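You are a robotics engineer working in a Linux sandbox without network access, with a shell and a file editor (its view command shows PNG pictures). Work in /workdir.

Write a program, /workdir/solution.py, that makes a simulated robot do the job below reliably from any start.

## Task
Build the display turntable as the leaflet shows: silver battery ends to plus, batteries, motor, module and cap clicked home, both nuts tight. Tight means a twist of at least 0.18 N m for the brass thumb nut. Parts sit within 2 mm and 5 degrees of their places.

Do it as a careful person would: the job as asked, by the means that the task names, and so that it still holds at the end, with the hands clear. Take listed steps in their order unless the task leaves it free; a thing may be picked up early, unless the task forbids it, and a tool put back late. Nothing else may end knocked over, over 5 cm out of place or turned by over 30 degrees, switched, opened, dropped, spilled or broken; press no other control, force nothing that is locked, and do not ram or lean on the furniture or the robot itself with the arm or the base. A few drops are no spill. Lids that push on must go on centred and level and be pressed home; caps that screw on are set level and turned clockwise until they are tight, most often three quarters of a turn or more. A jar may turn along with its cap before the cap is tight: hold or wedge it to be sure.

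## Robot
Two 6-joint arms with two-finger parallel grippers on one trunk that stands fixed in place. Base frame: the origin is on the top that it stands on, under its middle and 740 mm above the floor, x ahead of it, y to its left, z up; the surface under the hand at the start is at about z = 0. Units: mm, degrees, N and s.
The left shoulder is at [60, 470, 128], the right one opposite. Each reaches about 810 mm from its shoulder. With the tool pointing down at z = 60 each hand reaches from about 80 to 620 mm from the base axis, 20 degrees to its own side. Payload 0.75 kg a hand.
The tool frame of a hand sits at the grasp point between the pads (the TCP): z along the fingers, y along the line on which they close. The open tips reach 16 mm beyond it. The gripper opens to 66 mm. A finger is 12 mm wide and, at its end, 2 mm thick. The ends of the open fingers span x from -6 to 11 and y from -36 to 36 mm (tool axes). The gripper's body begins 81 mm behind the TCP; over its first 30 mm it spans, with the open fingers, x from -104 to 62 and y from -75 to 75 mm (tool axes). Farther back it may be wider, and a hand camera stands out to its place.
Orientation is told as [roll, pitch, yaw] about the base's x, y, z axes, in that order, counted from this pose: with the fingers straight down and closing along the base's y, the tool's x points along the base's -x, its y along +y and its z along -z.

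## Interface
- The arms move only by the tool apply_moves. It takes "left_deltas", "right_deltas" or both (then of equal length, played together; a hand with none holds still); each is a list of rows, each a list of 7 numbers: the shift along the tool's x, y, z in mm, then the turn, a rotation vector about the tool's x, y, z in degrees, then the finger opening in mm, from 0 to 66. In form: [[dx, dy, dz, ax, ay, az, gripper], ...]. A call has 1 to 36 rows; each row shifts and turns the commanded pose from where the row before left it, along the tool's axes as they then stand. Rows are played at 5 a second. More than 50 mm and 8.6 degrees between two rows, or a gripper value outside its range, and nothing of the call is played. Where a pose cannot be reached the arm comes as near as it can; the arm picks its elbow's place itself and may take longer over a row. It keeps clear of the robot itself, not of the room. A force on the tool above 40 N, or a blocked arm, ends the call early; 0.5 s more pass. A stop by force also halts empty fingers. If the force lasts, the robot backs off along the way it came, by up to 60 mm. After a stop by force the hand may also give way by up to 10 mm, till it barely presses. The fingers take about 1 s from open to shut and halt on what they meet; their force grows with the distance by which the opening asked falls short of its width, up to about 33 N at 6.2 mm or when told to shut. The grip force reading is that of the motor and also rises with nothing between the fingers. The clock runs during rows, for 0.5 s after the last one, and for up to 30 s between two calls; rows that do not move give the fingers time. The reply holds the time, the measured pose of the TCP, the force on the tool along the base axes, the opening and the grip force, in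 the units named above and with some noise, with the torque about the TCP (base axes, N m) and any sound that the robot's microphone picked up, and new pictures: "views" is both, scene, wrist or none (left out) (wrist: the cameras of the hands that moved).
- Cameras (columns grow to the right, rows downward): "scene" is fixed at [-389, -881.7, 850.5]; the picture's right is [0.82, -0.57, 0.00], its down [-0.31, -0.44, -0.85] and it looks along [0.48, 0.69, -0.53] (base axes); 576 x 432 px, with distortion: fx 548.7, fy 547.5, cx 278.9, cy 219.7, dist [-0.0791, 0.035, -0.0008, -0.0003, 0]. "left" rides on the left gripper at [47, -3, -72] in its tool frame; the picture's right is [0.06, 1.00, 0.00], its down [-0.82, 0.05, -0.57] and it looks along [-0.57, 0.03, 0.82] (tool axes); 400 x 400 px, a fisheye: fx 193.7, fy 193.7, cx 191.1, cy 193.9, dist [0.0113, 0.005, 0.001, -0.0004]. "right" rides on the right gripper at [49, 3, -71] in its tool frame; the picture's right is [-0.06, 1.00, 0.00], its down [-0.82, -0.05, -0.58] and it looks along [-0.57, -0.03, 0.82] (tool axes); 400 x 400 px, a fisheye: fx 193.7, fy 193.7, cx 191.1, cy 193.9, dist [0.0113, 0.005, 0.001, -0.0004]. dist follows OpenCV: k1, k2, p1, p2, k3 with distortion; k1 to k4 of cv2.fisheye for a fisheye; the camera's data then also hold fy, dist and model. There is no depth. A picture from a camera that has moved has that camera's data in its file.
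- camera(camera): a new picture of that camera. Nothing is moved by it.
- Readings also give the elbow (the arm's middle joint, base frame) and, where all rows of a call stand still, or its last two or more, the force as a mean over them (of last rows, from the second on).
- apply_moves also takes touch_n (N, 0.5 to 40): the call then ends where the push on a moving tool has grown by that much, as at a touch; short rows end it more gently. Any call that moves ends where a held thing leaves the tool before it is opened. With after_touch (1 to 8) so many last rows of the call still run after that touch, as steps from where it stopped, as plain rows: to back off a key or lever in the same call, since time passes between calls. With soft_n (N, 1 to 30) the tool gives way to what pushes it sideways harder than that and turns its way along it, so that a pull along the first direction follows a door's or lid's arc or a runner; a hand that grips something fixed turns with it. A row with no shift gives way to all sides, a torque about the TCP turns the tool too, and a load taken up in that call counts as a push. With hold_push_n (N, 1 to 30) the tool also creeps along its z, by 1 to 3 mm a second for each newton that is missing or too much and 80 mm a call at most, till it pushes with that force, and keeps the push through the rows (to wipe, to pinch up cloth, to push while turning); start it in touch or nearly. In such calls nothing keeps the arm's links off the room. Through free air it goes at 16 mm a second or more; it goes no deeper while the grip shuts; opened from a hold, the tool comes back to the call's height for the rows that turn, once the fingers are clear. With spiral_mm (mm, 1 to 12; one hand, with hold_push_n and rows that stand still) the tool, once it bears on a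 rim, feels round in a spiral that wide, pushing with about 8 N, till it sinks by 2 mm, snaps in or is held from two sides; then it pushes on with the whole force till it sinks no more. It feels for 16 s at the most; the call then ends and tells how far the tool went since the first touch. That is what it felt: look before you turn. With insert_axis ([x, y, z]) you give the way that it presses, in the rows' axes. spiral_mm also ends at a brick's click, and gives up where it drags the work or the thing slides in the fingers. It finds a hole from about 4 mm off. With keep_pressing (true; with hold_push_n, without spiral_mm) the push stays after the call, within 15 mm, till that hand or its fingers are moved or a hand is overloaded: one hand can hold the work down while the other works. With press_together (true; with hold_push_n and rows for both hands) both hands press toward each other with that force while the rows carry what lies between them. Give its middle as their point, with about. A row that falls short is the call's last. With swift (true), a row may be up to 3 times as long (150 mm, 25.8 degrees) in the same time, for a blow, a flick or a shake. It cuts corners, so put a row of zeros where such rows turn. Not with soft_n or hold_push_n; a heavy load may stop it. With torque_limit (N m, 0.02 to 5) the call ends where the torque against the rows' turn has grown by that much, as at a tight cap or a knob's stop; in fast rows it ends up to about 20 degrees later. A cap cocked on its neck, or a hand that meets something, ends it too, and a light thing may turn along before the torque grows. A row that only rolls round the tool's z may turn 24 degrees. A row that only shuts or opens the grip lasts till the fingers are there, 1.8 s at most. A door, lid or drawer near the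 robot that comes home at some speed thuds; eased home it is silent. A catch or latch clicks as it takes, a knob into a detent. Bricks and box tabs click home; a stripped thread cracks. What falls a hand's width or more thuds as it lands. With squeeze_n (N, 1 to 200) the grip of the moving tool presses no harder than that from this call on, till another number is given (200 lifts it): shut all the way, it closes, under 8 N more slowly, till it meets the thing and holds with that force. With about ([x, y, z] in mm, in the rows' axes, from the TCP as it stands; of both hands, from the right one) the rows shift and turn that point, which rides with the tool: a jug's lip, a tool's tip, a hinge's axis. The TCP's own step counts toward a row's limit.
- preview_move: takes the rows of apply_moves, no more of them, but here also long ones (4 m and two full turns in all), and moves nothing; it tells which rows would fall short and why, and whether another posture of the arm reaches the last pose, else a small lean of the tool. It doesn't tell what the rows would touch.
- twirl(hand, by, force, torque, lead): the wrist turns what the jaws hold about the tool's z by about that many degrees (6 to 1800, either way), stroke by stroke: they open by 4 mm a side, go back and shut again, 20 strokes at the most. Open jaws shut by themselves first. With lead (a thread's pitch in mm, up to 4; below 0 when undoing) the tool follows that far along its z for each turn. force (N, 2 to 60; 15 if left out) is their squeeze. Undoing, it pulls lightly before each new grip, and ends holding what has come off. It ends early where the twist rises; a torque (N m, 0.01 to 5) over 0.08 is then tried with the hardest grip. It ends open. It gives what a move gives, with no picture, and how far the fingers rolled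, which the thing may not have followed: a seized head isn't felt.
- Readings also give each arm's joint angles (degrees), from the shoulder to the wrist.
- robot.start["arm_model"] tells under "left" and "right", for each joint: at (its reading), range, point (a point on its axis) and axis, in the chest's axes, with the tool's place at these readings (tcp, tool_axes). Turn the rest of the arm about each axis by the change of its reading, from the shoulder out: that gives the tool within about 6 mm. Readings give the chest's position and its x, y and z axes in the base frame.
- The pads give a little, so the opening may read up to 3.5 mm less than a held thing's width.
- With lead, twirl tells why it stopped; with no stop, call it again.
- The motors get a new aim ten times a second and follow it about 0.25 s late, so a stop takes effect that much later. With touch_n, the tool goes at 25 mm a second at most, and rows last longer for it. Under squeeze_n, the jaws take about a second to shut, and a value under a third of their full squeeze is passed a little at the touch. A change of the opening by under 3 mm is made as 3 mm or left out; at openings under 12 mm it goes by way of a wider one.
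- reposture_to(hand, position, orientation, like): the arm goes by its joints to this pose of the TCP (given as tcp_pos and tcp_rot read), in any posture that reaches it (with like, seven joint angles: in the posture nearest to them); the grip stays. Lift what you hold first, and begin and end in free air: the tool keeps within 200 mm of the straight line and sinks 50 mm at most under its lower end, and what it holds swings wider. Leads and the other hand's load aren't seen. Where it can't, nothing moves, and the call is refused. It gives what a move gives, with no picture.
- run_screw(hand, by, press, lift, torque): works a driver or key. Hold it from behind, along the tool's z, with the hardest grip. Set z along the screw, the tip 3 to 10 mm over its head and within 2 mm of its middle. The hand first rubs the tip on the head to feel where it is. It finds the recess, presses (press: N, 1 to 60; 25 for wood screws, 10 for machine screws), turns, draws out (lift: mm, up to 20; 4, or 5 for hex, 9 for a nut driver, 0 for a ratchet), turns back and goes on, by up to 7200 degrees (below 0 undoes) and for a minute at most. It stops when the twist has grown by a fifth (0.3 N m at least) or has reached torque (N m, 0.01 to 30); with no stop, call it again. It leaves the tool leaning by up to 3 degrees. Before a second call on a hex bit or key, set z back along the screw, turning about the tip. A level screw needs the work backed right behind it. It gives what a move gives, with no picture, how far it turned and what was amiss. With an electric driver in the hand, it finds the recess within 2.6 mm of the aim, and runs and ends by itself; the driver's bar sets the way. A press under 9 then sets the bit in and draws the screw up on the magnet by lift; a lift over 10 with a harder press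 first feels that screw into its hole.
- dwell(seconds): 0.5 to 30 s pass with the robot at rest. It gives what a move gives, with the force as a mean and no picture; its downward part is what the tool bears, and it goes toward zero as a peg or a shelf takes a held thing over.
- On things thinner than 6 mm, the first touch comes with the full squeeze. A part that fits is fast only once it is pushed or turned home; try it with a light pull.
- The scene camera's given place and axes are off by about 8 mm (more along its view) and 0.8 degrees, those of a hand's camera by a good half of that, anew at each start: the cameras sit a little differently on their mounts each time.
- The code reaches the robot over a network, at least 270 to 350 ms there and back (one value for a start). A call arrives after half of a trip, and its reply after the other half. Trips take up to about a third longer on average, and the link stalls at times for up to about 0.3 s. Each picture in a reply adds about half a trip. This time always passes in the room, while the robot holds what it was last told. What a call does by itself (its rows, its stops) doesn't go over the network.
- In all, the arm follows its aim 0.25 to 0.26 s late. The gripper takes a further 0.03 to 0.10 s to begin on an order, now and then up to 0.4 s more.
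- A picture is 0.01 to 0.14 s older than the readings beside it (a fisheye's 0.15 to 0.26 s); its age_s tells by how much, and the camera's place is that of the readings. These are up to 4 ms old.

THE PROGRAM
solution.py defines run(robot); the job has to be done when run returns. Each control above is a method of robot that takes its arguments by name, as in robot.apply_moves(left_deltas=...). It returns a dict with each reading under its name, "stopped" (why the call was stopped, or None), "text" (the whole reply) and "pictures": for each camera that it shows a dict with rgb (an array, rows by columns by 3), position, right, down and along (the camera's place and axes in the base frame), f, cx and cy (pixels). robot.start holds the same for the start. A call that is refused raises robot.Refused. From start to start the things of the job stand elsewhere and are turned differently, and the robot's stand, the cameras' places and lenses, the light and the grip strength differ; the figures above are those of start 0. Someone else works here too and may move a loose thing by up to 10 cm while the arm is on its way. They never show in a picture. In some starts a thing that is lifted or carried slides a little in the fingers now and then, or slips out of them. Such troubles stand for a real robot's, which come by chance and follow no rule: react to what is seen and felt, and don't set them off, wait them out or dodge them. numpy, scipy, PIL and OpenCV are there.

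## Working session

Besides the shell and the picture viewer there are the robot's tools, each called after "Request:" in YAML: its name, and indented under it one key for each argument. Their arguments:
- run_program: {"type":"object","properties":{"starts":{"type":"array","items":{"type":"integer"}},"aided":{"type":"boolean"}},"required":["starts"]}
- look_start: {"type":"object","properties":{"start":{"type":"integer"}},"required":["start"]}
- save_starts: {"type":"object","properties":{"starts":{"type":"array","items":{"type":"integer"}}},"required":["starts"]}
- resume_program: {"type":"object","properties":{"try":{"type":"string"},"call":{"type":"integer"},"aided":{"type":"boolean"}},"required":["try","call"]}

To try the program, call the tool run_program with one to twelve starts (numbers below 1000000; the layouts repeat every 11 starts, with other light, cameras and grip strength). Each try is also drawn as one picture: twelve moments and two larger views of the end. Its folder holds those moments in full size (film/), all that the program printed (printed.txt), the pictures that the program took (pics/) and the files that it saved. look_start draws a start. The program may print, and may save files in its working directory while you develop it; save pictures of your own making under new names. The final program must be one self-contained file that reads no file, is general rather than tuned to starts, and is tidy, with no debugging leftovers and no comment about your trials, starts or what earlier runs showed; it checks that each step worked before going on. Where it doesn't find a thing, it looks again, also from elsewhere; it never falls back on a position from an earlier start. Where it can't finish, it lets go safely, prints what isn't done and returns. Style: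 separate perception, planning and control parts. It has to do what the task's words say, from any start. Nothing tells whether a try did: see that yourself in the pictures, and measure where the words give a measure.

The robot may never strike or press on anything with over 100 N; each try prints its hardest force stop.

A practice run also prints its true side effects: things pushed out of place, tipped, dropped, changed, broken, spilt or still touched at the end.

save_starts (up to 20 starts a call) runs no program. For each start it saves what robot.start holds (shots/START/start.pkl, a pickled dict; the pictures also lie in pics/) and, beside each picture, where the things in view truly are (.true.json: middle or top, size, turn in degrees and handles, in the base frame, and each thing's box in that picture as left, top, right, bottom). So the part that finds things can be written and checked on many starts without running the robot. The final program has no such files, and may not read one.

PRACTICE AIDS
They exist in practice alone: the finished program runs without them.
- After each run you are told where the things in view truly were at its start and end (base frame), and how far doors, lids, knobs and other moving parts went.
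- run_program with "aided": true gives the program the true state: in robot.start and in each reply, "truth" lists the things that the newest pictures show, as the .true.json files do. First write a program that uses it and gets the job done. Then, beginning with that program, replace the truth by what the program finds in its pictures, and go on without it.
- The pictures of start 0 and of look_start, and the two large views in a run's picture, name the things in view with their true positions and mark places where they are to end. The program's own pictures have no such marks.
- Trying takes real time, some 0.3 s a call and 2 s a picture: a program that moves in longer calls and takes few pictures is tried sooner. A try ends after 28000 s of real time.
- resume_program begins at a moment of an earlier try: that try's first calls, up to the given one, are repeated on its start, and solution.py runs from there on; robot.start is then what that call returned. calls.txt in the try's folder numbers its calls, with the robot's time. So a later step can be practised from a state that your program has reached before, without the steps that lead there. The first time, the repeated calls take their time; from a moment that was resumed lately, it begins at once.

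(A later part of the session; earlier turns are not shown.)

```bash
cd /workdir && cat src/20_kit.py src/25_workplace.py
```

```text
# =====================================================================================
# The kit: its parts, their places as the leaflet shows them, and the workplace
# =====================================================================================

BOARD_TOP = 10.0
BOARD_SIZE = np.array([300.0, 800.0])
DECK = 19.0
POST_TOP = 68.0
STUD_TOP = 83.0
STUDS = [(-58.0, 78.0), (58.0, -78.0)]
HOLDERS = [(18.0, 61.1), (-20.0, 61.1)]
SOCKET = (54.0, 19.8)
MOTOR_RING = (-36.2, -10.0)
SHAFTS = {"white": (-28.45, -40.05, 39.0), "yellow": (-1.0, -54.55, 44.0),
          "blue": (18.0, -30.0, 49.0), "red": (0.0, 0.0, 54.0)}
PIN_LENGTH = 16.0


def chassis_shape():
    paint = DECK + 0.15
    solids = [box((150.3, 190.4), 13, 18.2, edges="tsbo"),
              box((22.6, 36.3), paint, paint, SOCKET, "t"),
              box((18.6, 32.3), paint, paint, SOCKET, "t"),
              rod(8.9, paint, paint, (SOCKET[0], SOCKET[1] - 8.1), "t"),
              rod(32, DECK, DECK + 8.3, MOTOR_RING, "")]
    for x, y in HOLDERS:
        solids += [box((8.7, 8.7), paint, paint, (x, 26.6), "t"),
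                   box((12.8, 52), DECK, 22.6, (x, y), "")]
        solids += [box((14.6, 3), DECK, 35, (x, y + end), "tso") for end in (27.8, -27.8)]
        solids += [box((21, 6.3), DECK, 30.2, (x, y + end), "") for end in (18, -18)]
    for x, y, top in SHAFTS.values():
        solids += [rod(8.8, DECK, top, (x, y)), rod(4, top, top + PIN_LENGTH, (x, y), "")]
    for x, y in itertools.product((58, -58), (78, -78)):
        solids.append(rod(11.75, DECK, POST_TOP, (x, y), "ts"))
    solids += [rod(6, POST_TOP, STUD_TOP, at, "") for at in STUDS]
    return Shape(solids, spacing=2.5, swell=0.001)


CHASSIS = chassis_shape()

PLATE_TOP = POST_TOP + 4
SEATS = 51.3 * circle(12)[[3, 7, 11], :2]
PLATE_HOLES = [(78.0, 58.0), (-78.0, -58.0)]


def plate_shape():
    solids = [box((190, 150), 0, 3, edges="tbo", clear=True), rod(40, 3, 14.5, edges="tb"),
              rod(16, 14.5, 14.5, edges="t")]
    solids += [rod(19.6, 3, 6, at, "t") for at in SEATS] + [rod(14, 6, 6, at, "t") for at in SEATS]
    return Shape(solids, spacing=2.5)


def ring(radius, height):
    return radius * circle(8) + height * Z


@dataclass(frozen=True, eq=False)
class Kind:
    """A kind of part. Its frame stands at the middle of its underside."""
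    name: str
    shape: Shape
    spots: dict           # points of it by their paint; it is searched for by the first paint
    patch: float          # radius of the patch of that paint
    width: float          # between the jaws
    tips: float           # height of the fingertips when it is gripped
    guide: float          # height over its seat at which it meets what it goes on
    overhang: float = 0   # how much higher than that the shaft stands which it goes over
    length: float = 0     # along x, if it is long and so has only four sides to be gripped by
    symmetry: int = 24    # in so many turns it fits its seat
    crown: tuple = None   # where it is pressed, if it has to click home
    marks: Shape = None   # what shows more sharply between the jaws than its outline

    @property
    def paint(self):
        return next(iter(self.spots))

    @property
    def patch_middle(self):
        return np.mean(self.spots[self.paint], 0)

    @property
    def clicks(self):
        return self.crown is not None

    @property
    def is_round(self):
        return self.symmetry > 1

    @property
    def grip_turns(self):
        return 4 if self.length else 24

    @property
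    def radius(self):
        return np.linalg.norm(self.shape.skin[:, :2], axis=1).max()

    @property
    def is_large(self):
        return self.radius > 50

    @property
    def viewing_distance(self):
        return 120 if self.is_large else 70

    @property
    def height(self):
        return self.shape.skin[:, 2].max()

    def tolerates(self, error):
        """Whether it counts as seated if pictures show it off its seat by that six-vector."""
        across, along, angle = {"ball": (5, 5, 180), "nut": (3.5, 10, 15)}.get(self.name, (2.5, 3, 6))
        turned = tilt_of(nudge(error)) if self.is_round else length(error[3:])
        return abs(error[:2]).max() < across and abs(error[2]) < along and turned < angle

    def tipped(self, tilt, yaw):
        """Its pose on the ground with its middle over the origin, its side at that yaw tipped toward x."""
        frame = pitch(tilt) @ spin(-yaw) @ shift(0, 0, -self.height / 2)
        return moved(frame, -carry(frame, self.shape.skin)[:, 2].min() * Z)

    def face(self, closing):
        """The normal of the faces on which jaws bear that close along about that direction of its frame."""
        return unit(closing * (abs(closing) == abs(closing).max() if self.length else X + Y))

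    def span(self, grip):
        """Its width between the jaws of a hand at that pose in its frame."""
        return self.length if self.length and abs(grip[0, 1]) > 0.7 else self.width


def gear(paint, diameter, name):
    bore = rod(4.2, 14, 14, edges="t")
    shape = Shape([rod(diameter, 0, 3.8, edges="tbo"), rod(13, 3.8, 14, edges="t"), bore], grain=1.0)
    return Kind(name, shape, {paint: ring(16, 3.8)}, 24, 13, 5.5, PIN_LENGTH,
                marks=Shape([rod(13, 3.8, 14, edges=""), bore], spacing=0.6))


RED_SHAFT = [rod(13.6, 3.6, 31, edges="ts"), rod(11, 31, 48.7, edges=""), rod(5, 48.7, 58, edges="ts")]
SQUARE_SHAFT = Shape([box((8.8, 8.8), 31, 48.7, edges="ts"), RED_SHAFT[-1]])
SQUARE_HOLE = Shape([rod(34.3, 5, 16.5, edges=""), box((10.1, 10.1), 16.5, 16.5, edges="t")], spacing=0.6)

BATTERY = Kind(
    "battery", LaidShape(Shape([rod(14, -24.3, 8.8), rod(14, 8.8, 24.4, edges="ts")]), 7),
    {"green": [(-18, 0, 7), (-8, 0, 7), (2, 0, 7)], "pale": [(15, 0, 7), (19, 0, 7)]},
    10, 14, 3.6, 8, length=49.5, symmetry=1, crown=(0, 0, 14))
MODULE = Kind(
    "module", Shape([box((31.7, 17.7), 0, 14.6), rod(9.9, 14.6, 17.5, (8, 0), "t")]),
    {"teal": [(x, y, 12) for x in (-10, -3) for y in (-4, 4)], "pale": [(8, 0, 17.5)]},
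    13, 18, 4.5, 7, length=32, symmetry=1, crown=(-7, 0, 14.6))
MOTOR = Kind(
    "motor", Shape([rod(24.6, 0, 18), rod(14.2, 18, 25, edges="t")]),
    {"yellow": ring(3.5, 25), "pale": ring(10, 18)}, 7, 25, 12, 9, crown=(0, 0, 25))
WHITE = gear("pale", 47.8, "white gear")
YELLOW = gear("yellow", 47.5, "yellow gear")
BLUE = gear("blue", 49.35, "blue gear")
RED = Kind(
    "red gear", Shape([rod(56.6, 0, 3.6, edges="tbo"), *RED_SHAFT], grain=0.5),
    {"red": ring(19, 3.6)}, 28, 14, 15, PIN_LENGTH, marks=Shape(RED_SHAFT[1:], spacing=0.6))
PLATE = Kind(
    "top plate", plate_shape(), {"black": ring(14, 14.5)}, 20, 40, 4.5, 15,
    overhang=29, symmetry=1)
NUT = Kind(
    "nut", Shape([rod(25.5, 4.2, 13), rod(6.6, 13, 13, edges="t"), rod(14, 0, 4.2, edges="")]),
    {"yellow": ring(8, 13)}, 13, 26, 4.0, STUD_TOP - PLATE_TOP)
BALL = Kind(
    "ball", Shape([Solid("ball", 0, 0, 1.75, 12.25, (10.5, 10.5), "")]),
    {"pale": ring(2, 7)}, 5.5, 14, 3.8, 4)
PLATTER = Kind(
    "platter", Shape([rod(139.7, 0, 5, edges="tbo"), rod(131.8, 5, 5, edges="t"),
                      rod(119.6, 5, 5, edges="t"), rod(34.3, 5, 16.5, edges="t"),
                      SQUARE_HOLE.solids[1]], spacing=2.0),
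    {"black": ring(42, 5), "pale": ring(63, 5)}, 60, 34, 6.5, 18, overhang=9, symmetry=4)
CAP = Kind("cap", Shape([rod(21, 0, 13.5)]), {"pale": ring(5, 13.5)}, 11, 22, 4.0, 10,
           crown=(0, 0, 13.5))

PLATE_SEAT = shift(0, 0, PLATE_TOP - 3) @ spin(-90)
LEAFLET = [
    *((BATTERY, shift(x, y, 23.2) @ spin(-90)) for x, y in HOLDERS),
    (MODULE, shift(*SOCKET, DECK) @ spin(-90)),
    (MOTOR, shift(*MOTOR_RING, DECK)),
    *((kind, shift(x, y, top + 1))
      for kind, (x, y, top) in zip((WHITE, YELLOW, BLUE, RED), SHAFTS.values())),
    (PLATE, PLATE_SEAT),
    *((NUT, shift(x, y, PLATE_TOP)) for x, y in STUDS),
    *((BALL, PLATE_SEAT @ shift(x, y, 3)) for x, y in SEATS),
    (PLATTER, shift(0, 0, PLATE_TOP + 14)),
    (CAP, shift(0, 0, PLATE_TOP + 30.5)),
]
MAT = Shape([box(BOARD_SIZE, 0, BOARD_TOP)])
LEAFLET_STAND = Shape([box((100, 440), -60, 330, (50, 0))])
STAND_PLACE = shift(170, 0, 0) @ pitch(31)  # from the mat's middle
WALL = 640.0                                # to the left of the mat's middle
MAST = Shape([rod(90, 0, 600)])
PEDESTAL = Shape([rod(206, 0, 80), rod(70, 80, 150)])
ROBOT_BODY = [(MAST, np.eye(4)), (PEDESTAL, shift(60, 470, 0)), (PEDESTAL, shift(60, -470, 0))]
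GROUND_DOUBT = 2.5


@dataclass(eq=False)
class Part:
    kind: Kind
    pose: np.ndarray
    score: float = 1.0

    @property
    def position(self):
        return self.pose[:3, 3]

    @property
    def middle(self):
        return carry(self.pose, self.kind.patch_middle)

    @property
    def has_tumbled(self):
        return tilt_of(self.pose) > 65

    def overlaps(self, other):
        return length((self.middle - other.middle)[:2]) < max(self.kind.patch, other.kind.patch, 9) + 3


class Workplace:
    """Where everything is, as last seen."""

    def __init__(self, chassis):
        self.chassis = self.mat = chassis
        self.loose, self.built = [], []
        self.mishaps = []  # poses of a hand at which a grip has failed

    def move_chassis(self, chassis):
        for part in self.built:
            part.pose = chassis @ inverse(self.chassis) @ part.pose
        self.chassis = chassis

    def note(self, parts):
        """Takes in new sightings, in place of what was thought to lie there."""
        self.loose = [old for old in self.loose if not any(map(old.overlaps, parts))] + parts

    def add_built(self, part):
        self.built.append(part)
        self.loose = [other for other in self.loose
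                      if self.needed(other.kind) and length(other.position - part.position) > 10]

    def forget(self, part):
        self.loose = [other for other in self.loose if other is not part]

    def needed(self, kind):
        """How many parts of a kind are still to be fitted."""
        return sum(k is kind for k, _ in LEAFLET) - sum(part.kind is kind for part in self.built)

    def candidates(self, kind):
        """The best sightings of a kind, as many as are needed."""
        parts = [part for part in self.loose if part.kind is kind]
        return sorted(parts, key=lambda part: -part.score)[:self.needed(kind)]

    def floor(self, points):
        on_mat = (abs(carry(inverse(self.mat), points)[..., :2]) < BOARD_SIZE / 2).all(-1)
        return BOARD_TOP * on_mat

    def from_wall(self, points):
        return WALL - carry(inverse(self.mat), points)[..., 1]

    def could_lie_at(self, point):
        """Whether a point is on the open bench, off the leaflet and the robot's own feet."""
        x, y, _ = carry(inverse(self.mat), point)
        on_bench = 40 < point[0] and x < 330 and -560 < y < WALL - 15
        on_leaflet = x > 162 and abs(y) < 228
        on_robot = any(shape.distance(carry(inverse(frame), [point * (X + Y)])) < 4 for shape, frame in ROBOT_BODY)
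        return on_bench and not on_leaflet and not on_robot

    def assembly(self):
        return [(CHASSIS, self.chassis)] + [(part.kind.shape, part.pose) for part in self.built]

    def landmark(self):
        """What shows best where the chassis stands: the uppermost large thing of the assembly."""
        return [(shape, frame) for shape, frame in self.assembly() if shape.skin[:, 0].max() > 50][-1]

    def furniture(self):
        return [(LEAFLET_STAND, self.mat @ STAND_PLACE), *ROBOT_BODY]

    def room(self, points, but=None):
        """How far each point is from the nearest thing, up to 40 mm."""
        distance = np.minimum(self.from_wall(points), 40.0)
        loose = [(part.kind.shape, part.pose) for part in self.loose if part is not but]
        for shape, frame in self.assembly() + self.furniture() + loose:
            local = carry(inverse(frame), points)
            near = ((local > shape.skin.min(0) - 40) & (local < shape.skin.max(0) + 40)).all(1)
            if near.any():
                distance[near] = np.minimum(distance[near], shape.distance(local[near]))
        return distance

    def from_ground(self, points):
        local = carry(inverse(self.mat), points)
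        return np.minimum(local[:, 2], MAT.distance(local))

    def distance(self, points, but=None):
        """How far each point is from the nearest thing or the ground."""
        return np.minimum(self.room(points, but), self.from_ground(points + GROUND_DOUBT * Z))
```

```bash
cd /workdir && cat src/30_perception.py
```

```text
# =====================================================================================
# Perception
# =====================================================================================

# Hues as log(red / green) + i log(blue / green), counted from the mat's; with the least
# share of its full hue at which a paint is taken for itself.
GREY, WOOD = 0.09 - 0.09j, 0.29 - 0.42j
HUES = {"green": (-0.43 - 0.44j, 0.25), "teal": (-0.7 - 0.04j, 0.22), "blue": (-0.29 + 0.44j, 0.3),
        "red": (1.0 - 0.18j, 0.3), "yellow": (0.3 - 1.1j, 0.55)}


def camera_pose(shot):
    axes = np.array([shot["right"], shot["down"], shot["along"]], float).T
    return pose(Rotation.from_matrix(axes).as_matrix(), shot["position"])


class Picture:
    """A picture of a hand's fisheye camera, with where the hand was."""

    def __init__(self, shot, joints, opening, calibration):
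        self.rgb = np.asarray(shot["rgb"])
        self.focal = np.array([shot["f"], shot.get("fy", shot["f"])])
        self.middle = np.array([shot["cx"], shot["cy"]])
        self.bend = np.r_[np.asarray(shot["dist"], float)[3::-1], 1.0]
        self.joints, self.fingers, self._slopes = joints, Fingers(opening), {}
        self.calibration = calibration
        self.locate(calibration)

    def locate(self, calibration):
        self.hand = calibration.hand(self.joints)
        self.camera = self.hand @ calibration.mount
        self.eye = self.camera[:3, 3]

    def from_hand(self):
        """The same picture in the hand's own frame."""
        view = copy.copy(self)
        view.hand, view.camera = np.eye(4), inverse(self.hand) @ self.camera
        view.eye = view.camera[:3, 3]
        return view

    def pixels(self, points):
        """Pixels of points that are given in the camera's frame."""
        radius = np.hypot(points[..., 0], points[..., 1])
        angle = np.arctan2(radius, points[..., 2])
        scale = angle * np.polyval(self.bend, angle ** 2) / np.maximum(radius, 1e-9)
        return self.middle + self.focal * points[..., :2] * scale[..., None]

    def project(self, points):
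        return self.pixels(carry(inverse(self.camera), points))

    def rays(self, pixels):
        flat = (np.asarray(pixels, float) - self.middle) / self.focal
        bent = angle = np.linalg.norm(flat, axis=-1, keepdims=True)
        for _ in range(5):
            angle = bent / np.polyval(self.bend, angle ** 2)
        rays = np.concatenate([unit(flat) * np.sin(angle), np.cos(angle)], -1)
        return rays @ self.camera[:3, :3].T

    def at_height(self, pixels, height):
        rays = self.rays(pixels)
        return self.eye + rays * (height - self.eye[2]) / np.minimum(rays[..., 2:], -1e-3)

    def in_frame(self, pixels):
        size = np.array(self.rgb.shape[1::-1])
        inside = ((pixels > 3) & (pixels < size - 4)).all(-1) & (pixels[..., 1] < 0.85 * size[1])
        return inside & (np.linalg.norm(pixels - self.middle, axis=-1) < 200)

    @cached_property
    def clear(self):
        """One where the picture shows the scene, and not the fingers or the lens's rim."""
        grid = np.stack(np.meshgrid(np.arange(1, 400, 4), np.arange(1, 400, 4)), -1) + 0.5
        far = self.eye + 500 * self.rays(grid.reshape(-1, 2))
        back = inverse(self.hand)
        hidden = self.fingers.hides(carry(back, self.eye), carry(back, far), 4.0)
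        clear = self.in_frame(grid) & ~hidden.reshape(grid.shape[:2])
        return cv2.resize(np.uint8(clear), self.rgb.shape[1::-1], interpolation=cv2.INTER_NEAREST)

    def plan(self, centre, size, height, scale):
        """A grid on a level plane, with rows along x, and its pixels."""
        axes = [centre[k] + (np.arange(int(size[k] / scale)) + 0.5) * scale - size[k] / 2
                for k in range(2)]
        points = np.stack([*np.meshgrid(*axes, indexing="ij"),
                           np.full((len(axes[0]), len(axes[1])), float(height))], -1)
        return points, np.float32(self.project(points))

    def paint(self, name, pixels):
        """How much these pixels, given in rows, look like a paint: from 0 to 1."""
        rgb = cv2.remap(self.rgb, np.float32(pixels), None, cv2.INTER_LINEAR).astype(np.float32)
        tone = np.log(rgb + 4) - np.float32(self.calibration.mat_tone)
        hue = (tone[..., 0] - tone[..., 1]) + 1j * (tone[..., 2] - tone[..., 1])
        if name in HUES:
            full, least = HUES[name]
            share = (hue - GREY) / (full - GREY) * (1 + 0.5 * ramp(np.median(rgb, -1), 215, 245))
            unclipped = ramp(rgb.min(-1), 228, 205)
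            return ramp(share.real, least, least + 0.15) * ramp(abs(np.angle(share)), 0.52, 0.32) * unclipped
        share = hue / WOOD
        grey = ramp(share.real, 0.07, 0.18) * ramp(share.real, 0.8, 0.5) * ramp(abs(share.imag), 0.3, 0.18)
        if name == "black":
            return grey * ramp(tone.mean(-1), 0.0, -0.3) * ramp(share.imag, -0.03, 0.05)
        return np.maximum(grey * ramp(tone.mean(-1), -1.0, -0.65), ramp(rgb.min(-1), 215, 240))

    def shows(self, pixels):
        return cv2.remap(self.clear, np.float32(pixels), None, cv2.INTER_NEAREST) > 0

    def slopes(self, blur):
        """Gradients of the linear light, and the gain that turns them into grey levels."""
        if blur not in self._slopes:
            light = cv2.GaussianBlur((self.rgb.astype(np.float32) / 255) ** 2.2, (0, 0), blur)
            level = cv2.GaussianBlur(light, (0, 0), 1.0).mean(2) + 0.005
            self._slopes[blur] = (cv2.Scharr(light, -1, 1, 0) / 32, cv2.Scharr(light, -1, 0, 1) / 32,
                                  255 / 2.2 * level ** (1 / 2.2 - 1) * np.hypot(1, blur - 0.5))
        return self._slopes[blur]

    def edges_near(self, pixels, normals, reach, blur):
        """For each pixel, how far along its normal an edge lies, and how sure that is."""
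        steps = np.arange(-int(5 * max(reach, 1)), int(5 * max(reach, 1)) + 1) * 0.5
        line = np.float32(pixels[:, None] + steps[:, None] * normals[:, None])
        dx, dy, gain = (cv2.remap(layer, line, None, cv2.INTER_CUBIC) for layer in self.slopes(blur))
        nx, ny = np.float32(normals[:, None, :1]), np.float32(normals[:, None, 1:])
        across = np.linalg.norm(dx * nx + dy * ny, axis=2)
        along = np.linalg.norm(dy * nx - dx * ny, axis=2)
        before, here, after = across[:, :-2], across[:, 1:-1], across[:, 2:]
        peak = (here > before) & (here >= after)
        place = steps[1:-1] + peak * 0.25 * (before - after) / np.minimum(
            before - 2 * here + after, -1e-9)
        strength = np.maximum(((across - 1.5 * along) * gain)[:, 1:-1] - 2, 0)
        weight = peak * strength / (strength + 6) * np.exp(-0.5 * (place / reach) ** 2)
        total = weight.sum(1)
        return (weight * place).sum(1) / (total + 1e-9), total / (total + 0.2)


@dataclass
class Fit:
    """A shape's pose as found in pictures."""
    pose: np.ndarray
    score: float
    information: np.ndarray
    points: int


def visible_contour(shape, frame, picture, hiders):
    """The edge points of a shape at that pose which the picture can show."""
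    contour = shape.contour(carry(inverse(frame), picture.eye))
    points = carry(frame, contour[0])
    seen = picture.in_frame(picture.project(points))
    if not isinstance(shape, Fingers):
        for hider, place in [(picture.fingers, picture.hand), *hiders]:
            back = inverse(place)
            seen[seen] = ~hider.hides(carry(back, picture.eye), carry(back, points[seen]), 1.2)
    return [column[seen] for column in contour]


def edge_equations(contour, frame, picture, reach, grain=0.0):
    """Offsets of the picture's edges from the contour, their weights and their Jacobian.

    Its columns are the pose's six-vector, and a swelling of the outline by light and shade.
    """
    points, tangents, outward = contour[:3]
    to_camera = inverse(picture.camera) @ frame
    local = carry(to_camera, points)
    pixels = picture.pixels(local)
    slopes = np.stack([picture.pixels(local + 0.1 * axis) - pixels
                       for axis in to_camera[:3, :3].T], -1) * 10
    along = unit(np.einsum("nij,nj->ni", slopes, tangents))
    normals = np.c_[-along[:, 1], along[:, 0]]
    blur = max(0.5, round(2 * grain * picture.focal[0] / length(local.mean(0))) / 2)
    offsets, weights = picture.edges_near(pixels, normals, reach, blur)
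    pull = np.einsum("ni,nij->nj", normals, slopes)
    swell = np.linalg.norm(pull, axis=1) * np.sign((pull * outward).sum(1))
    return offsets, weights, np.c_[pull, np.cross(points, pull) * RAD, swell]


def fit_shape(shape, guess, pictures, spread, reaches=(3, 2, 1.4, 1, 0.8), hiders=(), start=None,
              pivot=None):
    """Moves a shape from a guess onto the edges in the pictures.

    `spread` is how far the guess may be off, along and about its own axes or those of a pivot.
    """
    frame = guess if start is None else start
    offset = np.eye(4) if pivot is None else inverse(pivot) @ guess
    to_pivot = np.kron(np.eye(2), offset[:3, :3])
    to_pivot[:3, 3:] = np.cross(offset[:3, 3], offset[:3, :3].T).T * RAD
    prior = to_pivot.T / np.square(spread, dtype=float) @ to_pivot
    information, found = np.zeros((6, 6)), np.zeros(0)
    for reach in reaches:
        contours = [(visible_contour(shape, frame, p, hiders), p) for p in pictures]
        contours = [(contour, p) for contour, p in contours if len(contour[0]) > 5]
        if not contours:
            return Fit(frame, 0.0, np.zeros((6, 6)), 0)
        for _ in range(2):
            offsets, found, jacobian = map(np.concatenate, zip(
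                *(edge_equations(contour, frame, p, reach, shape.grain) for contour, p in contours)))
            weighted = jacobian.T * found / max(reach, 1) ** 2
            normal = weighted @ jacobian
            weighted = weighted[:6] - np.outer(normal[6, :6], weighted[6]) / (normal[6, 6] + shape.swell ** -2)
            information = weighted @ jacobian[:, :6]
            back = np.kron(np.eye(2), frame[:3, :3].T @ guess[:3, :3])
            step = np.linalg.solve(information + back @ prior @ back.T,
                                   weighted @ offsets - back @ prior @ gap(guess, frame))
            frame = frame @ nudge(step)
    return Fit(frame, float(found.mean()), information, len(found))


def chassis_guesses(picture):
    """Rough poses of the chassis: a dark deck in a pale surround, with a teal socket."""
    scale = 2.5
    points, pixels = picture.plan((350, 20), (560, 760), DECK, scale)
    rgb, clear = cv2.remap(picture.rgb, pixels, None, cv2.INTER_LINEAR), picture.shows(pixels)
    if clear.sum() < 2000:
        return []
    tone = np.log(rgb.astype(np.float32) + 8)
    bright = tone.mean(2)
    dark = np.clip((np.percentile(bright[clear], 70) - 0.22 - bright) / 0.15, -1, 1) * clear
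    teal = tone[..., 1] - tone[..., 0]
    teal = cv2.GaussianBlur(np.clip((teal - cv2.medianBlur(np.uint8(np.clip(
        teal * 100 + 128, 0, 255)), 15) / np.float32(100) + 1.28) / 0.15, 0, 1) * clear, (0, 0), 3)
    grid = np.stack(np.meshgrid(*[(np.arange(121) - 60) * scale] * 2, indexing="ij"), -1)
    guesses = []
    for yaw in range(0, 360, 8):
        local = grid @ turn(Z * yaw)[:2, :2]
        beyond = (abs(local) - (75, 95)).max(-1)
        deck = np.float32((beyond < 0) & (beyond > -35)) - ((beyond > 0) & (beyond < 25))
        socket = np.float32((abs(local - (53, 19.5)) < (12, 18)).all(-1))
        score = (cv2.filter2D(np.float32(dark), -1, deck / abs(deck).sum())
                 + 2 * cv2.filter2D(np.float32(teal), -1, socket / socket.sum()))
        best = np.unravel_index(score.argmax(), score.shape)
        guesses.append((score[best], shift(*points[best][:2], 0) @ spin(yaw)))
    return [guess for _, guess in sorted(guesses, key=lambda item: -item[0])[:4]]


def search_chassis(picture, guesses):
    """The best fit of the chassis from rough guesses, or None."""
    fits = []
    for guess in guesses:
        for step in ((0, 0), (8, 0), (-8, 0), (0, 8), (0, -8)):
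            fits.append(fit_shape(CHASSIS, guess @ shift(*step, 0), [picture], (30, 30, 10, 4, 4, 8),
                                  (7, 5, 4, 3, 2, 1.4, 1, 0.8)))
            if fits[-1].score > 0.62 and fits[-1].points > 250:
                return fits[-1]
    best = max(fits, key=lambda fit: fit.score * (fit.points > 250), default=None)
    return best if best and best.score > 0.5 and best.points > 250 else None


def commonest_tone(tones):
    hues = tones - tones.mean(1, keepdims=True)
    usual = np.median(hues, 0)
    for spread in (0.1, 0.05, 0.03, 0.03):
        weights = np.exp(-0.5 * np.square((hues - usual) / spread).sum(1)) + 1e-12
        usual = weights @ hues / weights.sum()
    return weights @ tones / weights.sum()


class Calibration:
    """What an arm's readings are off by, learnt from pictures of the chassis and the fingers.

    The unknowns are the six joints' zeros, the camera's seat, and the chassis's x, y and yaw.
    """

    SPREAD = np.array([0.01, 1.0, 1.0, 3, 3, 3, 4, 4, 4, 0.4, 0.4, 0.4, 1e3, 1e3, 1e2])

    def __init__(self, chain, mount):
        self.chain, self.given_mount = chain, mount
        self.chassis_views, self.finger_views, self.mat_samples = [], [], []
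        self.mat_tone = None
        self.adopt(np.zeros(15))

    def adopt(self, values):
        self.values = values
        self.zeros = values[:6]
        self.mount = self.given_mount @ nudge(values[6:12])
        self.chassis = shift(values[12], values[13], 0) @ spin(values[14])

    def hand(self, joints):
        return self.chain.forward(joints + self.zeros)

    @staticmethod
    def _whitener(fit, noise):
        """Weights for a fit's six-vector, given noise that the picture knows nothing of."""
        cover = np.linalg.inv(fit.information + 1e-6 * np.eye(6)) + np.diag(np.square(noise))
        return np.linalg.cholesky(np.linalg.inv(cover)).T

    def add_chassis(self, picture, fit):
        if not self.chassis_views:
            self.adopt(np.r_[self.values[:12], fit.pose[:2, 3], heading(fit.pose[:3, 0])])
        self.chassis_views.append((picture.joints, inverse(picture.camera) @ fit.pose,
                                   self._whitener(fit, [0.2] * 3 + [0.06] * 3)))
        grid = itertools.product(np.linspace(-140, 140, 29), np.linspace(-300, 300, 61), [BOARD_TOP])
        around = [point for point in grid if abs(point[0]) > 90 or abs(point[1]) > 110]
        pixels = np.float32(picture.project(carry(fit.pose, around))[None])
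        colours = cv2.remap(picture.rgb, pixels, None, cv2.INTER_LINEAR)[picture.shows(pixels)]
        self.mat_samples.append(np.log(colours + 4.0))
        self.mat_tone = commonest_tone(np.vstack(self.mat_samples))

    def add_fingers(self, picture, fit):
        self.finger_views.append((inverse(picture.camera) @ fit.pose,
                                  self._whitener(fit, [0.3] * 3 + [0.3] * 3)))

    def solve(self):
        def residuals(values):
            self.adopt(values)
            parts = [values / self.SPREAD]
            for joints, seen, weights in self.chassis_views:
                parts.append(weights @ gap(self.hand(joints) @ self.mount @ seen, self.chassis))
            for seen, weights in self.finger_views:
                parts.append(weights @ gap(self.mount @ seen, np.eye(4)))
            return np.concatenate(parts)

        values = self.values
        for round_ in range(4):
            errors = residuals(values)
            slopes = np.stack([residuals(values + 1e-3 * way) - errors
                               for way in np.eye(len(values))], 1) / 1e-3
            weights = np.ones(len(errors))
            for _ in range(4 if round_ else 1):
                step = -np.linalg.solve(slopes.T * weights @ slopes, slopes.T * weights @ errors)
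                weights[len(values):] = 1 / (1 + ((errors + slopes @ step)[len(values):] / 3) ** 2)
            values = values + step
        self.adopt(values)


def find_fingers(picture):
    """Where the fingers truly are before the camera, or None."""
    starts = [picture.hand @ shift(x, y, 0) for x in (0, 4, -4) for y in (0, 4, -4)]
    fits = [fit_shape(picture.fingers, picture.hand, [picture], (5, 5, 5, 0.5, 0.5, 0.5),
                      (6, 4, 3, 2, 1.4, 1), start=start) for start in starts]
    best = max(fits, key=lambda fit: fit.score)
    return best if best.score > 0.5 else None
```

```bash
cd /workdir && cat src/35_finding.py
```

```text
# Large parts first, since they explain what would pass for small ones; look-alikes together.
SEARCH_ORDER = [(PLATTER,), (RED,), (BLUE,), (PLATE,), (WHITE,), (BATTERY,), (MODULE,),
                (YELLOW, NUT, MOTOR), (CAP, BALL)]
CLOSE_RANGE = 115.0


@dataclass
class Blob:
    """A patch of paint in a picture."""
    picture: Picture
    point: np.ndarray
    strength: float

    def at_height(self, height):
        eye = self.picture.eye
        return eye + (self.point - eye) * (height - eye[2]) / (self.point[2] - eye[2])

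    def shows_any(self, things):
        """Whether the line of sight to the blob meets one of these things."""
        line = self.at_height(np.arange(-4.0, self.picture.eye[2], 2)[:, None])
        return any(shape.distance(carry(inverse(frame), line)).min() < 3 for shape, frame in things)


def find_blobs(picture, kind, height=16.0):
    """Patches of the paint and the size that a kind of part has."""
    above = picture.eye[2] - height
    scale = max(above / 170, kind.patch / 9)
    points, pixels = picture.plan(picture.eye, [2.6 * above] * 2, height, scale)
    paint = picture.paint(kind.paint, pixels) * picture.shows(pixels)
    radius = kind.patch / scale
    inner = cv2.GaussianBlur(np.float32(paint), (0, 0), 0.5 * radius)
    around = [cv2.warpAffine(inner, np.c_[np.eye(2), 1.8 * radius * way[:2]], inner.shape[::-1])
              for way in circle(8)]
    strength = inner - np.max([a + b for a, b in zip(around[:4], around[4:])], 0) / 2
    peaks = (inner == cv2.dilate(inner, np.ones((2 * int(radius) + 1,) * 2))) & (strength > 0.25)
    return [Blob(picture, point, float(value)) for point, value in zip(points[peaks], strength[peaks])]


def likeness(kind, frame, picture, paints=None):
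    """How well the picture shows a kind's paints where they would be: up to 1."""
    value, from_below = 1.0, carry(inverse(frame), picture.eye)[2] < kind.height
    for paint in paints or kind.spots:
        pixels = picture.project(carry(frame, kind.spots[paint]))[None]
        shown = picture.shows(pixels)
        share = picture.paint(paint, pixels)[shown].mean() if shown.any() else 0.25
        value *= max(0.4 + 0.6 * min(share / 0.65, 1), 0.8 * from_below)
    return value


def doubt(kind, across, along, tilt, yaw):
    """The spread for a fit of a kind of part; turns that do not show get none."""
    return (across, across, along, 0.01 if kind in (BATTERY, BALL) else tilt,
            0.01 if kind is BALL else tilt, 0.01 if kind.symmetry == 24 else yaw)


def unrolled(kind, rotation):
    """A battery's roll about its own axis means nothing, so its y is taken to be level."""
    axis = rotation[:, 0]
    return turn(Z * heading(axis)) @ turn(Y * (angle_between(axis, Z) - 90)) if kind is BATTERY else rotation


def rest_poses(workplace, kind, blob):
    """Poses in which a part may stand if that blob is its patch, each with how unsure it is.

    A part stands upright, or leans on the mat's edge.
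    """
    patch = kind.patch_middle
    yaws = [0] if kind.is_round else range(0, 360, 24)

    def resting(rotation, floor):
        rotation = unrolled(kind, rotation)
        lowest = (kind.shape.skin @ rotation[2]).min() if rotation[2, 2] < 0.9999 else 0
        return pose(rotation, blob.at_height(floor - lowest + rotation[2] @ patch) - rotation @ patch)

    local = carry(inverse(workplace.mat), blob.point)[:2]
    beyond = abs(local) - BOARD_SIZE / 2
    floors = [floor for floor, sign in ((BOARD_TOP, 1), (0.0, -1)) if sign * beyond.max() < 14]
    poses = [(resting(turn(Z * yaw), floor), doubt(kind, 4, 1.5, 0.3, 12))
             for floor in floors for yaw in yaws]
    for axis in (0, 1):
        if -10 < beyond[axis] < kind.radius + 10 and beyond[1 - axis] < kind.radius and kind is not BALL:
            hinge = np.cross(Z, workplace.mat[:3, axis] * np.sign(local[axis]))
            steepest = min(np.arcsin(min(BOARD_TOP / (0.85 * kind.radius), 1)) / RAD, 52)
            for tilt in np.arange(steepest, 0.4 * steepest, -13):
                poses += [(resting(turn(hinge * tilt) @ turn(Z * yaw), 0.0), doubt(kind, 4, 2, 7, 12))
                          for yaw in yaws]
    return poses


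def search_reaches(kind, point, picture):
    """How far in pixels each round of a fit looks for the edges of a part that is about at that point."""
    pixel = length(point - picture.eye) / picture.focal[0]
    return np.clip(np.array([4, 3, 2, 1.4, 1, 0.8]) * np.clip(kind.patch / 12 / pixel, 0.4, 1.6), 0.8, 7)


def footing(workplace, kind, frame, is_level):
    """How well the ground would bear a part at that pose: up to 1."""
    touch = ramp(abs(workplace.from_ground(carry(frame, kind.shape.skin)).min()), 9, 3.5)
    return touch * (0.6 + 0.4 * ramp(abs(workplace.from_ground(frame[None, :3, 3])[0]), 6, 3) if is_level else 0.93)


def recognise(workplace, kind, blob, pictures):
    """The part of that kind whose pose best explains a blob."""
    poses = rest_poses(workplace, kind, blob)
    looks = [likeness(kind, guess, blob.picture) for guess, _ in poses]
    parts = []
    for (guess, spread), look in zip(poses, looks):
        if look > max(looks) - 0.25 or kind.is_round:
            fit = fit_shape(kind.shape, guess, pictures, spread, search_reaches(kind, blob.point, blob.picture))
            score = fit.score * max(likeness(kind, fit.pose, picture) for picture in pictures)
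            score *= ramp(blob.strength, -0.1, 0.55) * footing(workplace, kind, fit.pose, tilt_of(guess) < 1)
            parts.append(Part(kind, fit.pose, score))
    return max(parts, key=lambda part: part.score)


def sight(workplace, kind, pictures, known, spot):
    """Parts of one kind that pictures seem to show, apart from the known things."""
    blobs = [blob for picture in pictures for blob in find_blobs(picture, kind)
             if workplace.could_lie_at(blob.point)
             and (spot is None or length((blob.point - spot)[:2]) < CLOSE_RANGE)]
    blobs.sort(key=lambda blob: -blob.strength / length(blob.point - blob.picture.eye))
    tried, parts = [], []
    for blob in blobs:
        again = sum(length(blob.point - point) < kind.patch + 6 for point in tried)
        if again < 2 and len(tried) < (20 if kind is BALL else 10) and not blob.shows_any(known):
            tried.append(blob.point)
            parts.append(recognise(workplace, kind, blob, [blob.picture] if spot is None else pictures))
    return [part for part in parts if part.score > 0.35]


def take_stock(workplace, pictures, kinds, spot=None):
    """The loose parts of these kinds that pictures show.

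    Pictures that one arm took of one spot are used together; else each is judged by itself.
    """
    found, unjudged = [], list(SEARCH_ORDER)
    for group in SEARCH_ORDER:
        unjudged.remove(group)
        if set(group) & set(kinds):
            later = [kind for other in unjudged if set(other) & set(kinds) for kind in other]
            others = [part for part in workplace.loose if part.kind not in (*group, *later)]
            known = workplace.assembly() + workplace.furniture() + [
                (part.kind.shape, part.pose) for part in others + found]
            parts = [part for kind in group if workplace.needed(kind)
                     for part in sight(workplace, kind, pictures, known, spot)]
            for part in sorted(parts, key=lambda part: -part.score):
                if not any(part.overlaps(other) for other in found if other.kind in group):
                    found.append(part)
    return found


def unexplained_patches(workplace, kind, pictures):
    """Points clear of known things at which two pictures show a kind's paint, with those pictures.

    The plainest come first.
    """
    blobs = [blob for picture in pictures for height in (16.0, 60.0) if picture.eye[2] > height + 60
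             for blob in find_blobs(picture, kind, height)]
    lines = [blob.at_height(np.arange(0.0, 125)[:, None]) for blob in blobs]
    patches = []
    for (a, line), (b, other) in itertools.combinations(zip(blobs, lines), 2):
        apart = np.linalg.norm(line - other, axis=1)
        point = (line + other)[apart.argmin()] / 2
        if (apart.min() < 3 + 0.3 * kind.patch and workplace.could_lie_at(point)
                and angle_between(point - a.picture.eye, point - b.picture.eye) > 12
                and workplace.room(point[None])[0] > 0):
            farthest = max(length(point - blob.picture.eye) for blob in (a, b))
            patches.append((a.strength * b.strength / farthest, point, [a.picture, b.picture]))
    chosen = []
    for _, point, views in sorted(patches, key=lambda patch: -patch[0]):
        if all(length(point - other) > kind.patch + 6 for other, _ in chosen):
            chosen.append((point, views))
    return chosen


def attitudes(kind):
    """Rotations in which a fallen part may lie, evenly spread. Only small parts turn over."""
    step = np.clip(400 / kind.radius, 9, 22.5)
    for tilt in np.arange(0, 1 if kind is BALL else 181 if kind.radius < 20 else 37, step):
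        for way in np.linspace(0, 360, max(round(360 / step * np.sin(tilt * RAD)), 1), endpoint=False):
            for yaw in [0] if kind.is_round else range(0, 360, 24):
                yield unrolled(kind, turn(Z * way) @ turn(Y * tilt) @ turn(Z * yaw))


def find_strays(workplace, kind, pictures, spot=None):
    """A list with a part that has fallen over or onto something, or an empty one. This search is slow."""
    patches = [(point, views) for point, views in unexplained_patches(workplace, kind, pictures)
               if spot is None or length((point - spot)[:2]) < CLOSE_RANGE]
    parts, spread = [], doubt(kind, 5, 5, 9, 12)
    for point, views in patches[:3] or ([] if spot is None else [(spot, pictures)]):
        reaches = search_reaches(kind, point, views[0])

        def judged(guess, reaches):
            fit = fit_shape(kind.shape, guess, views, spread, reaches, workplace.assembly())
            sunk = np.mean(workplace.distance(carry(fit.pose, kind.shape.skin)) < -2.5)
            looks = np.mean([likeness(kind, fit.pose, view) for view in views])
            return Part(kind, fit.pose, fit.score * looks * ramp(sunk, 0.3, 0.05) * ramp(fit.points, 20, 50))

        middles = [(rotation, kind.patch_middle if rotation[2, 2] > 0.5 else kind.height / 2 * Z)
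                   for rotation in attitudes(kind)]
        rough = [judged(pose(rotation, point - rotation @ middle), reaches[:3:2]) for rotation, middle in middles]
        parts += [judged(part.pose, reaches) for part in sorted(rough, key=lambda part: -part.score)[:12]]
    log("  strays", [(p.position.round().tolist(), round(tilt_of(p.pose)), round(p.score, 2)) for p in sorted(parts, key=lambda part: -part.score)[:3]])
    return sorted((part for part in parts if part.score > 0.4), key=lambda part: part.score)[-1:]


def track(part, picture, between_fingers=False):
    """Brings a part's pose up to date; tells whether the picture shows it about where it was.

    Between the fingers it may be too dark or hidden for that, and a faint sign of it will do.
    """
    fit = fit_shape(part.kind.shape, part.pose, [picture], doubt(part.kind, 2.5, 0.4, 0.6, 5))
    score = fit.score * (0.8 if part.has_tumbled else likeness(part.kind, fit.pose, picture, [part.kind.paint]))
    log("  track", gap(part.pose, fit.pose), fit.score, score, fit.points)
    found = score > 0.28 and length(gap(part.pose, fit.pose)[:3]) < 4
    if found:
        part.pose = fit.pose
    return found or (between_fingers and (fit.score > 0.2 or fit.points < 25))


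def shows_hole(part, picture):
    """Whether a picture shows a hole in the middle of a part's underside."""
    place = fit_shape(part.kind.shape, part.pose, [picture], (2, 2, 2, 4, 1, 0.01)).pose
    grey = picture.rgb.mean(2, dtype=np.float32)
    inner, outer = (cv2.remap(grey, np.float32(picture.project(carry(place, points))[None]), None, cv2.INTER_LINEAR)
                    for points in (np.vstack([r * circle(12) for r in (0, 1.2, 2.4, 3.6)]), 7 * circle(24)))
    log("  hole", inner.min(), np.percentile(outer, (10, 30, 50)))
    return inner.min() < 0.8 * np.percentile(outer, 30)


def squared_up(kind, held):
    """A part's pose in the hand once the closing jaws have brought it into line."""
    closing = held[1, :3]
    rotation = held[:3, :3] @ turn_between(kind.face(closing), closing)
    middle = carry(inverse(held), Fingers.PAD) * Z
    return pose(rotation, carry(held, middle) * (X + Z) - rotation @ middle)


def fit_in_hand(kind, held, pictures, spread, starts, reaches=(2.5, 2, 1.4, 1, 0.8)):
    """The best fit of a part between the jaws, from these shifts (x, z) of a pose in the hand."""
    views, pads = [picture.from_hand() for picture in pictures], shift(*Fingers.PAD)
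    return max((fit_shape(kind.marks or kind.shape, held, views, spread, reaches,
                          start=shift(x, 0, z) @ held, pivot=pads) for x, z in starts),
               key=lambda fit: fit.score)


def find_grasp(kind, expected, pictures):
    """How a part sits between the jaws that have just closed on it."""
    swing = 0.1 if kind.marks else 1
    return fit_in_hand(kind, expected, pictures, (1, 0.3, 0.5, swing / 2, swing, swing),
                       [(0, 0), (2, 0), (-2, 0)]).pose


def find_slide(kind, held, pictures):
    """The new pose of a part that has slid along the fingers or swung between them, or None."""
    if kind is BALL:  # it mirrors whatever is near, and its seat is wide
        return None
    firm = fit_in_hand(kind, held, pictures, (0.05, 0.05, 0.05, 0.05, 0.05, 0.05), [(0, 0)], (0.8,))
    slid = fit_in_hand(kind, held, pictures, (0.3, 0.2, 4, 0.1, 0.1 if kind.marks else 8, 0.3),
                       [(0, z) for z in (0, 2.5, 5, 7.5, -3)])
    way = gap(held, slid.pose)
    log("  inhand", way, firm.score, slid.score)
    clearly = slid.score > max(firm.score + 0.14, 0.4) and (length(way[:3]) > 1.5 or length(way[3:]) > 4)
    return slid.pose if clearly else None


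def refit_chassis(workplace, pictures, hiders=()):
    """The fit of the chassis to newer pictures, from where it was."""
    shape, place = workplace.landmark()
    hiders = [*(thing for thing in workplace.assembly() if thing[0] is not shape), *hiders]
    fit = fit_shape(shape, place, pictures, (2, 2, 0.3, 0.1, 0.1, 1 if shape is not PLATTER.shape else 0.1),
                    hiders=hiders)
    log("  chassis", gap(place, fit.pose), fit.score, fit.points)
    fit.pose = levelled(fit.pose @ inverse(place) @ workplace.chassis)
    return fit


def find_in_seat(workplace, kind, seat, pictures, play):
    """The fit of a part that should be in its seat, or over it by up to some play."""
    place = workplace.chassis @ seat
    fit = max((fit_shape(kind.shape, moved(place, up * Z), pictures, doubt(kind, 2, 2, 3, 4),
                         hiders=workplace.assembly()) for up in np.arange(0, play + 1, 3)),
              key=lambda fit: fit.score)
    log("  seated", gap(place, fit.pose), fit.score, max(likeness(kind, fit.pose, p) for p in pictures), fit.points)
    return fit


def square_turn(square, frame, pictures):
    """How a square is turned on a round part that is at that pose."""
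    fits = [fit_shape(square, frame @ spin(yaw), pictures, (1, 1, 1, 0.3, 0.3, 10), (2, 1.4, 1, 0.8))
            for yaw in range(0, 90, 15)]
    log("  square", [(round(f.score, 2), round(heading(f.pose[:3, 0]) % 90, 1)) for f in fits])
    return spin(heading((inverse(frame) @ max(fits, key=lambda fit: fit.score).pose)[:3, 0]))
```

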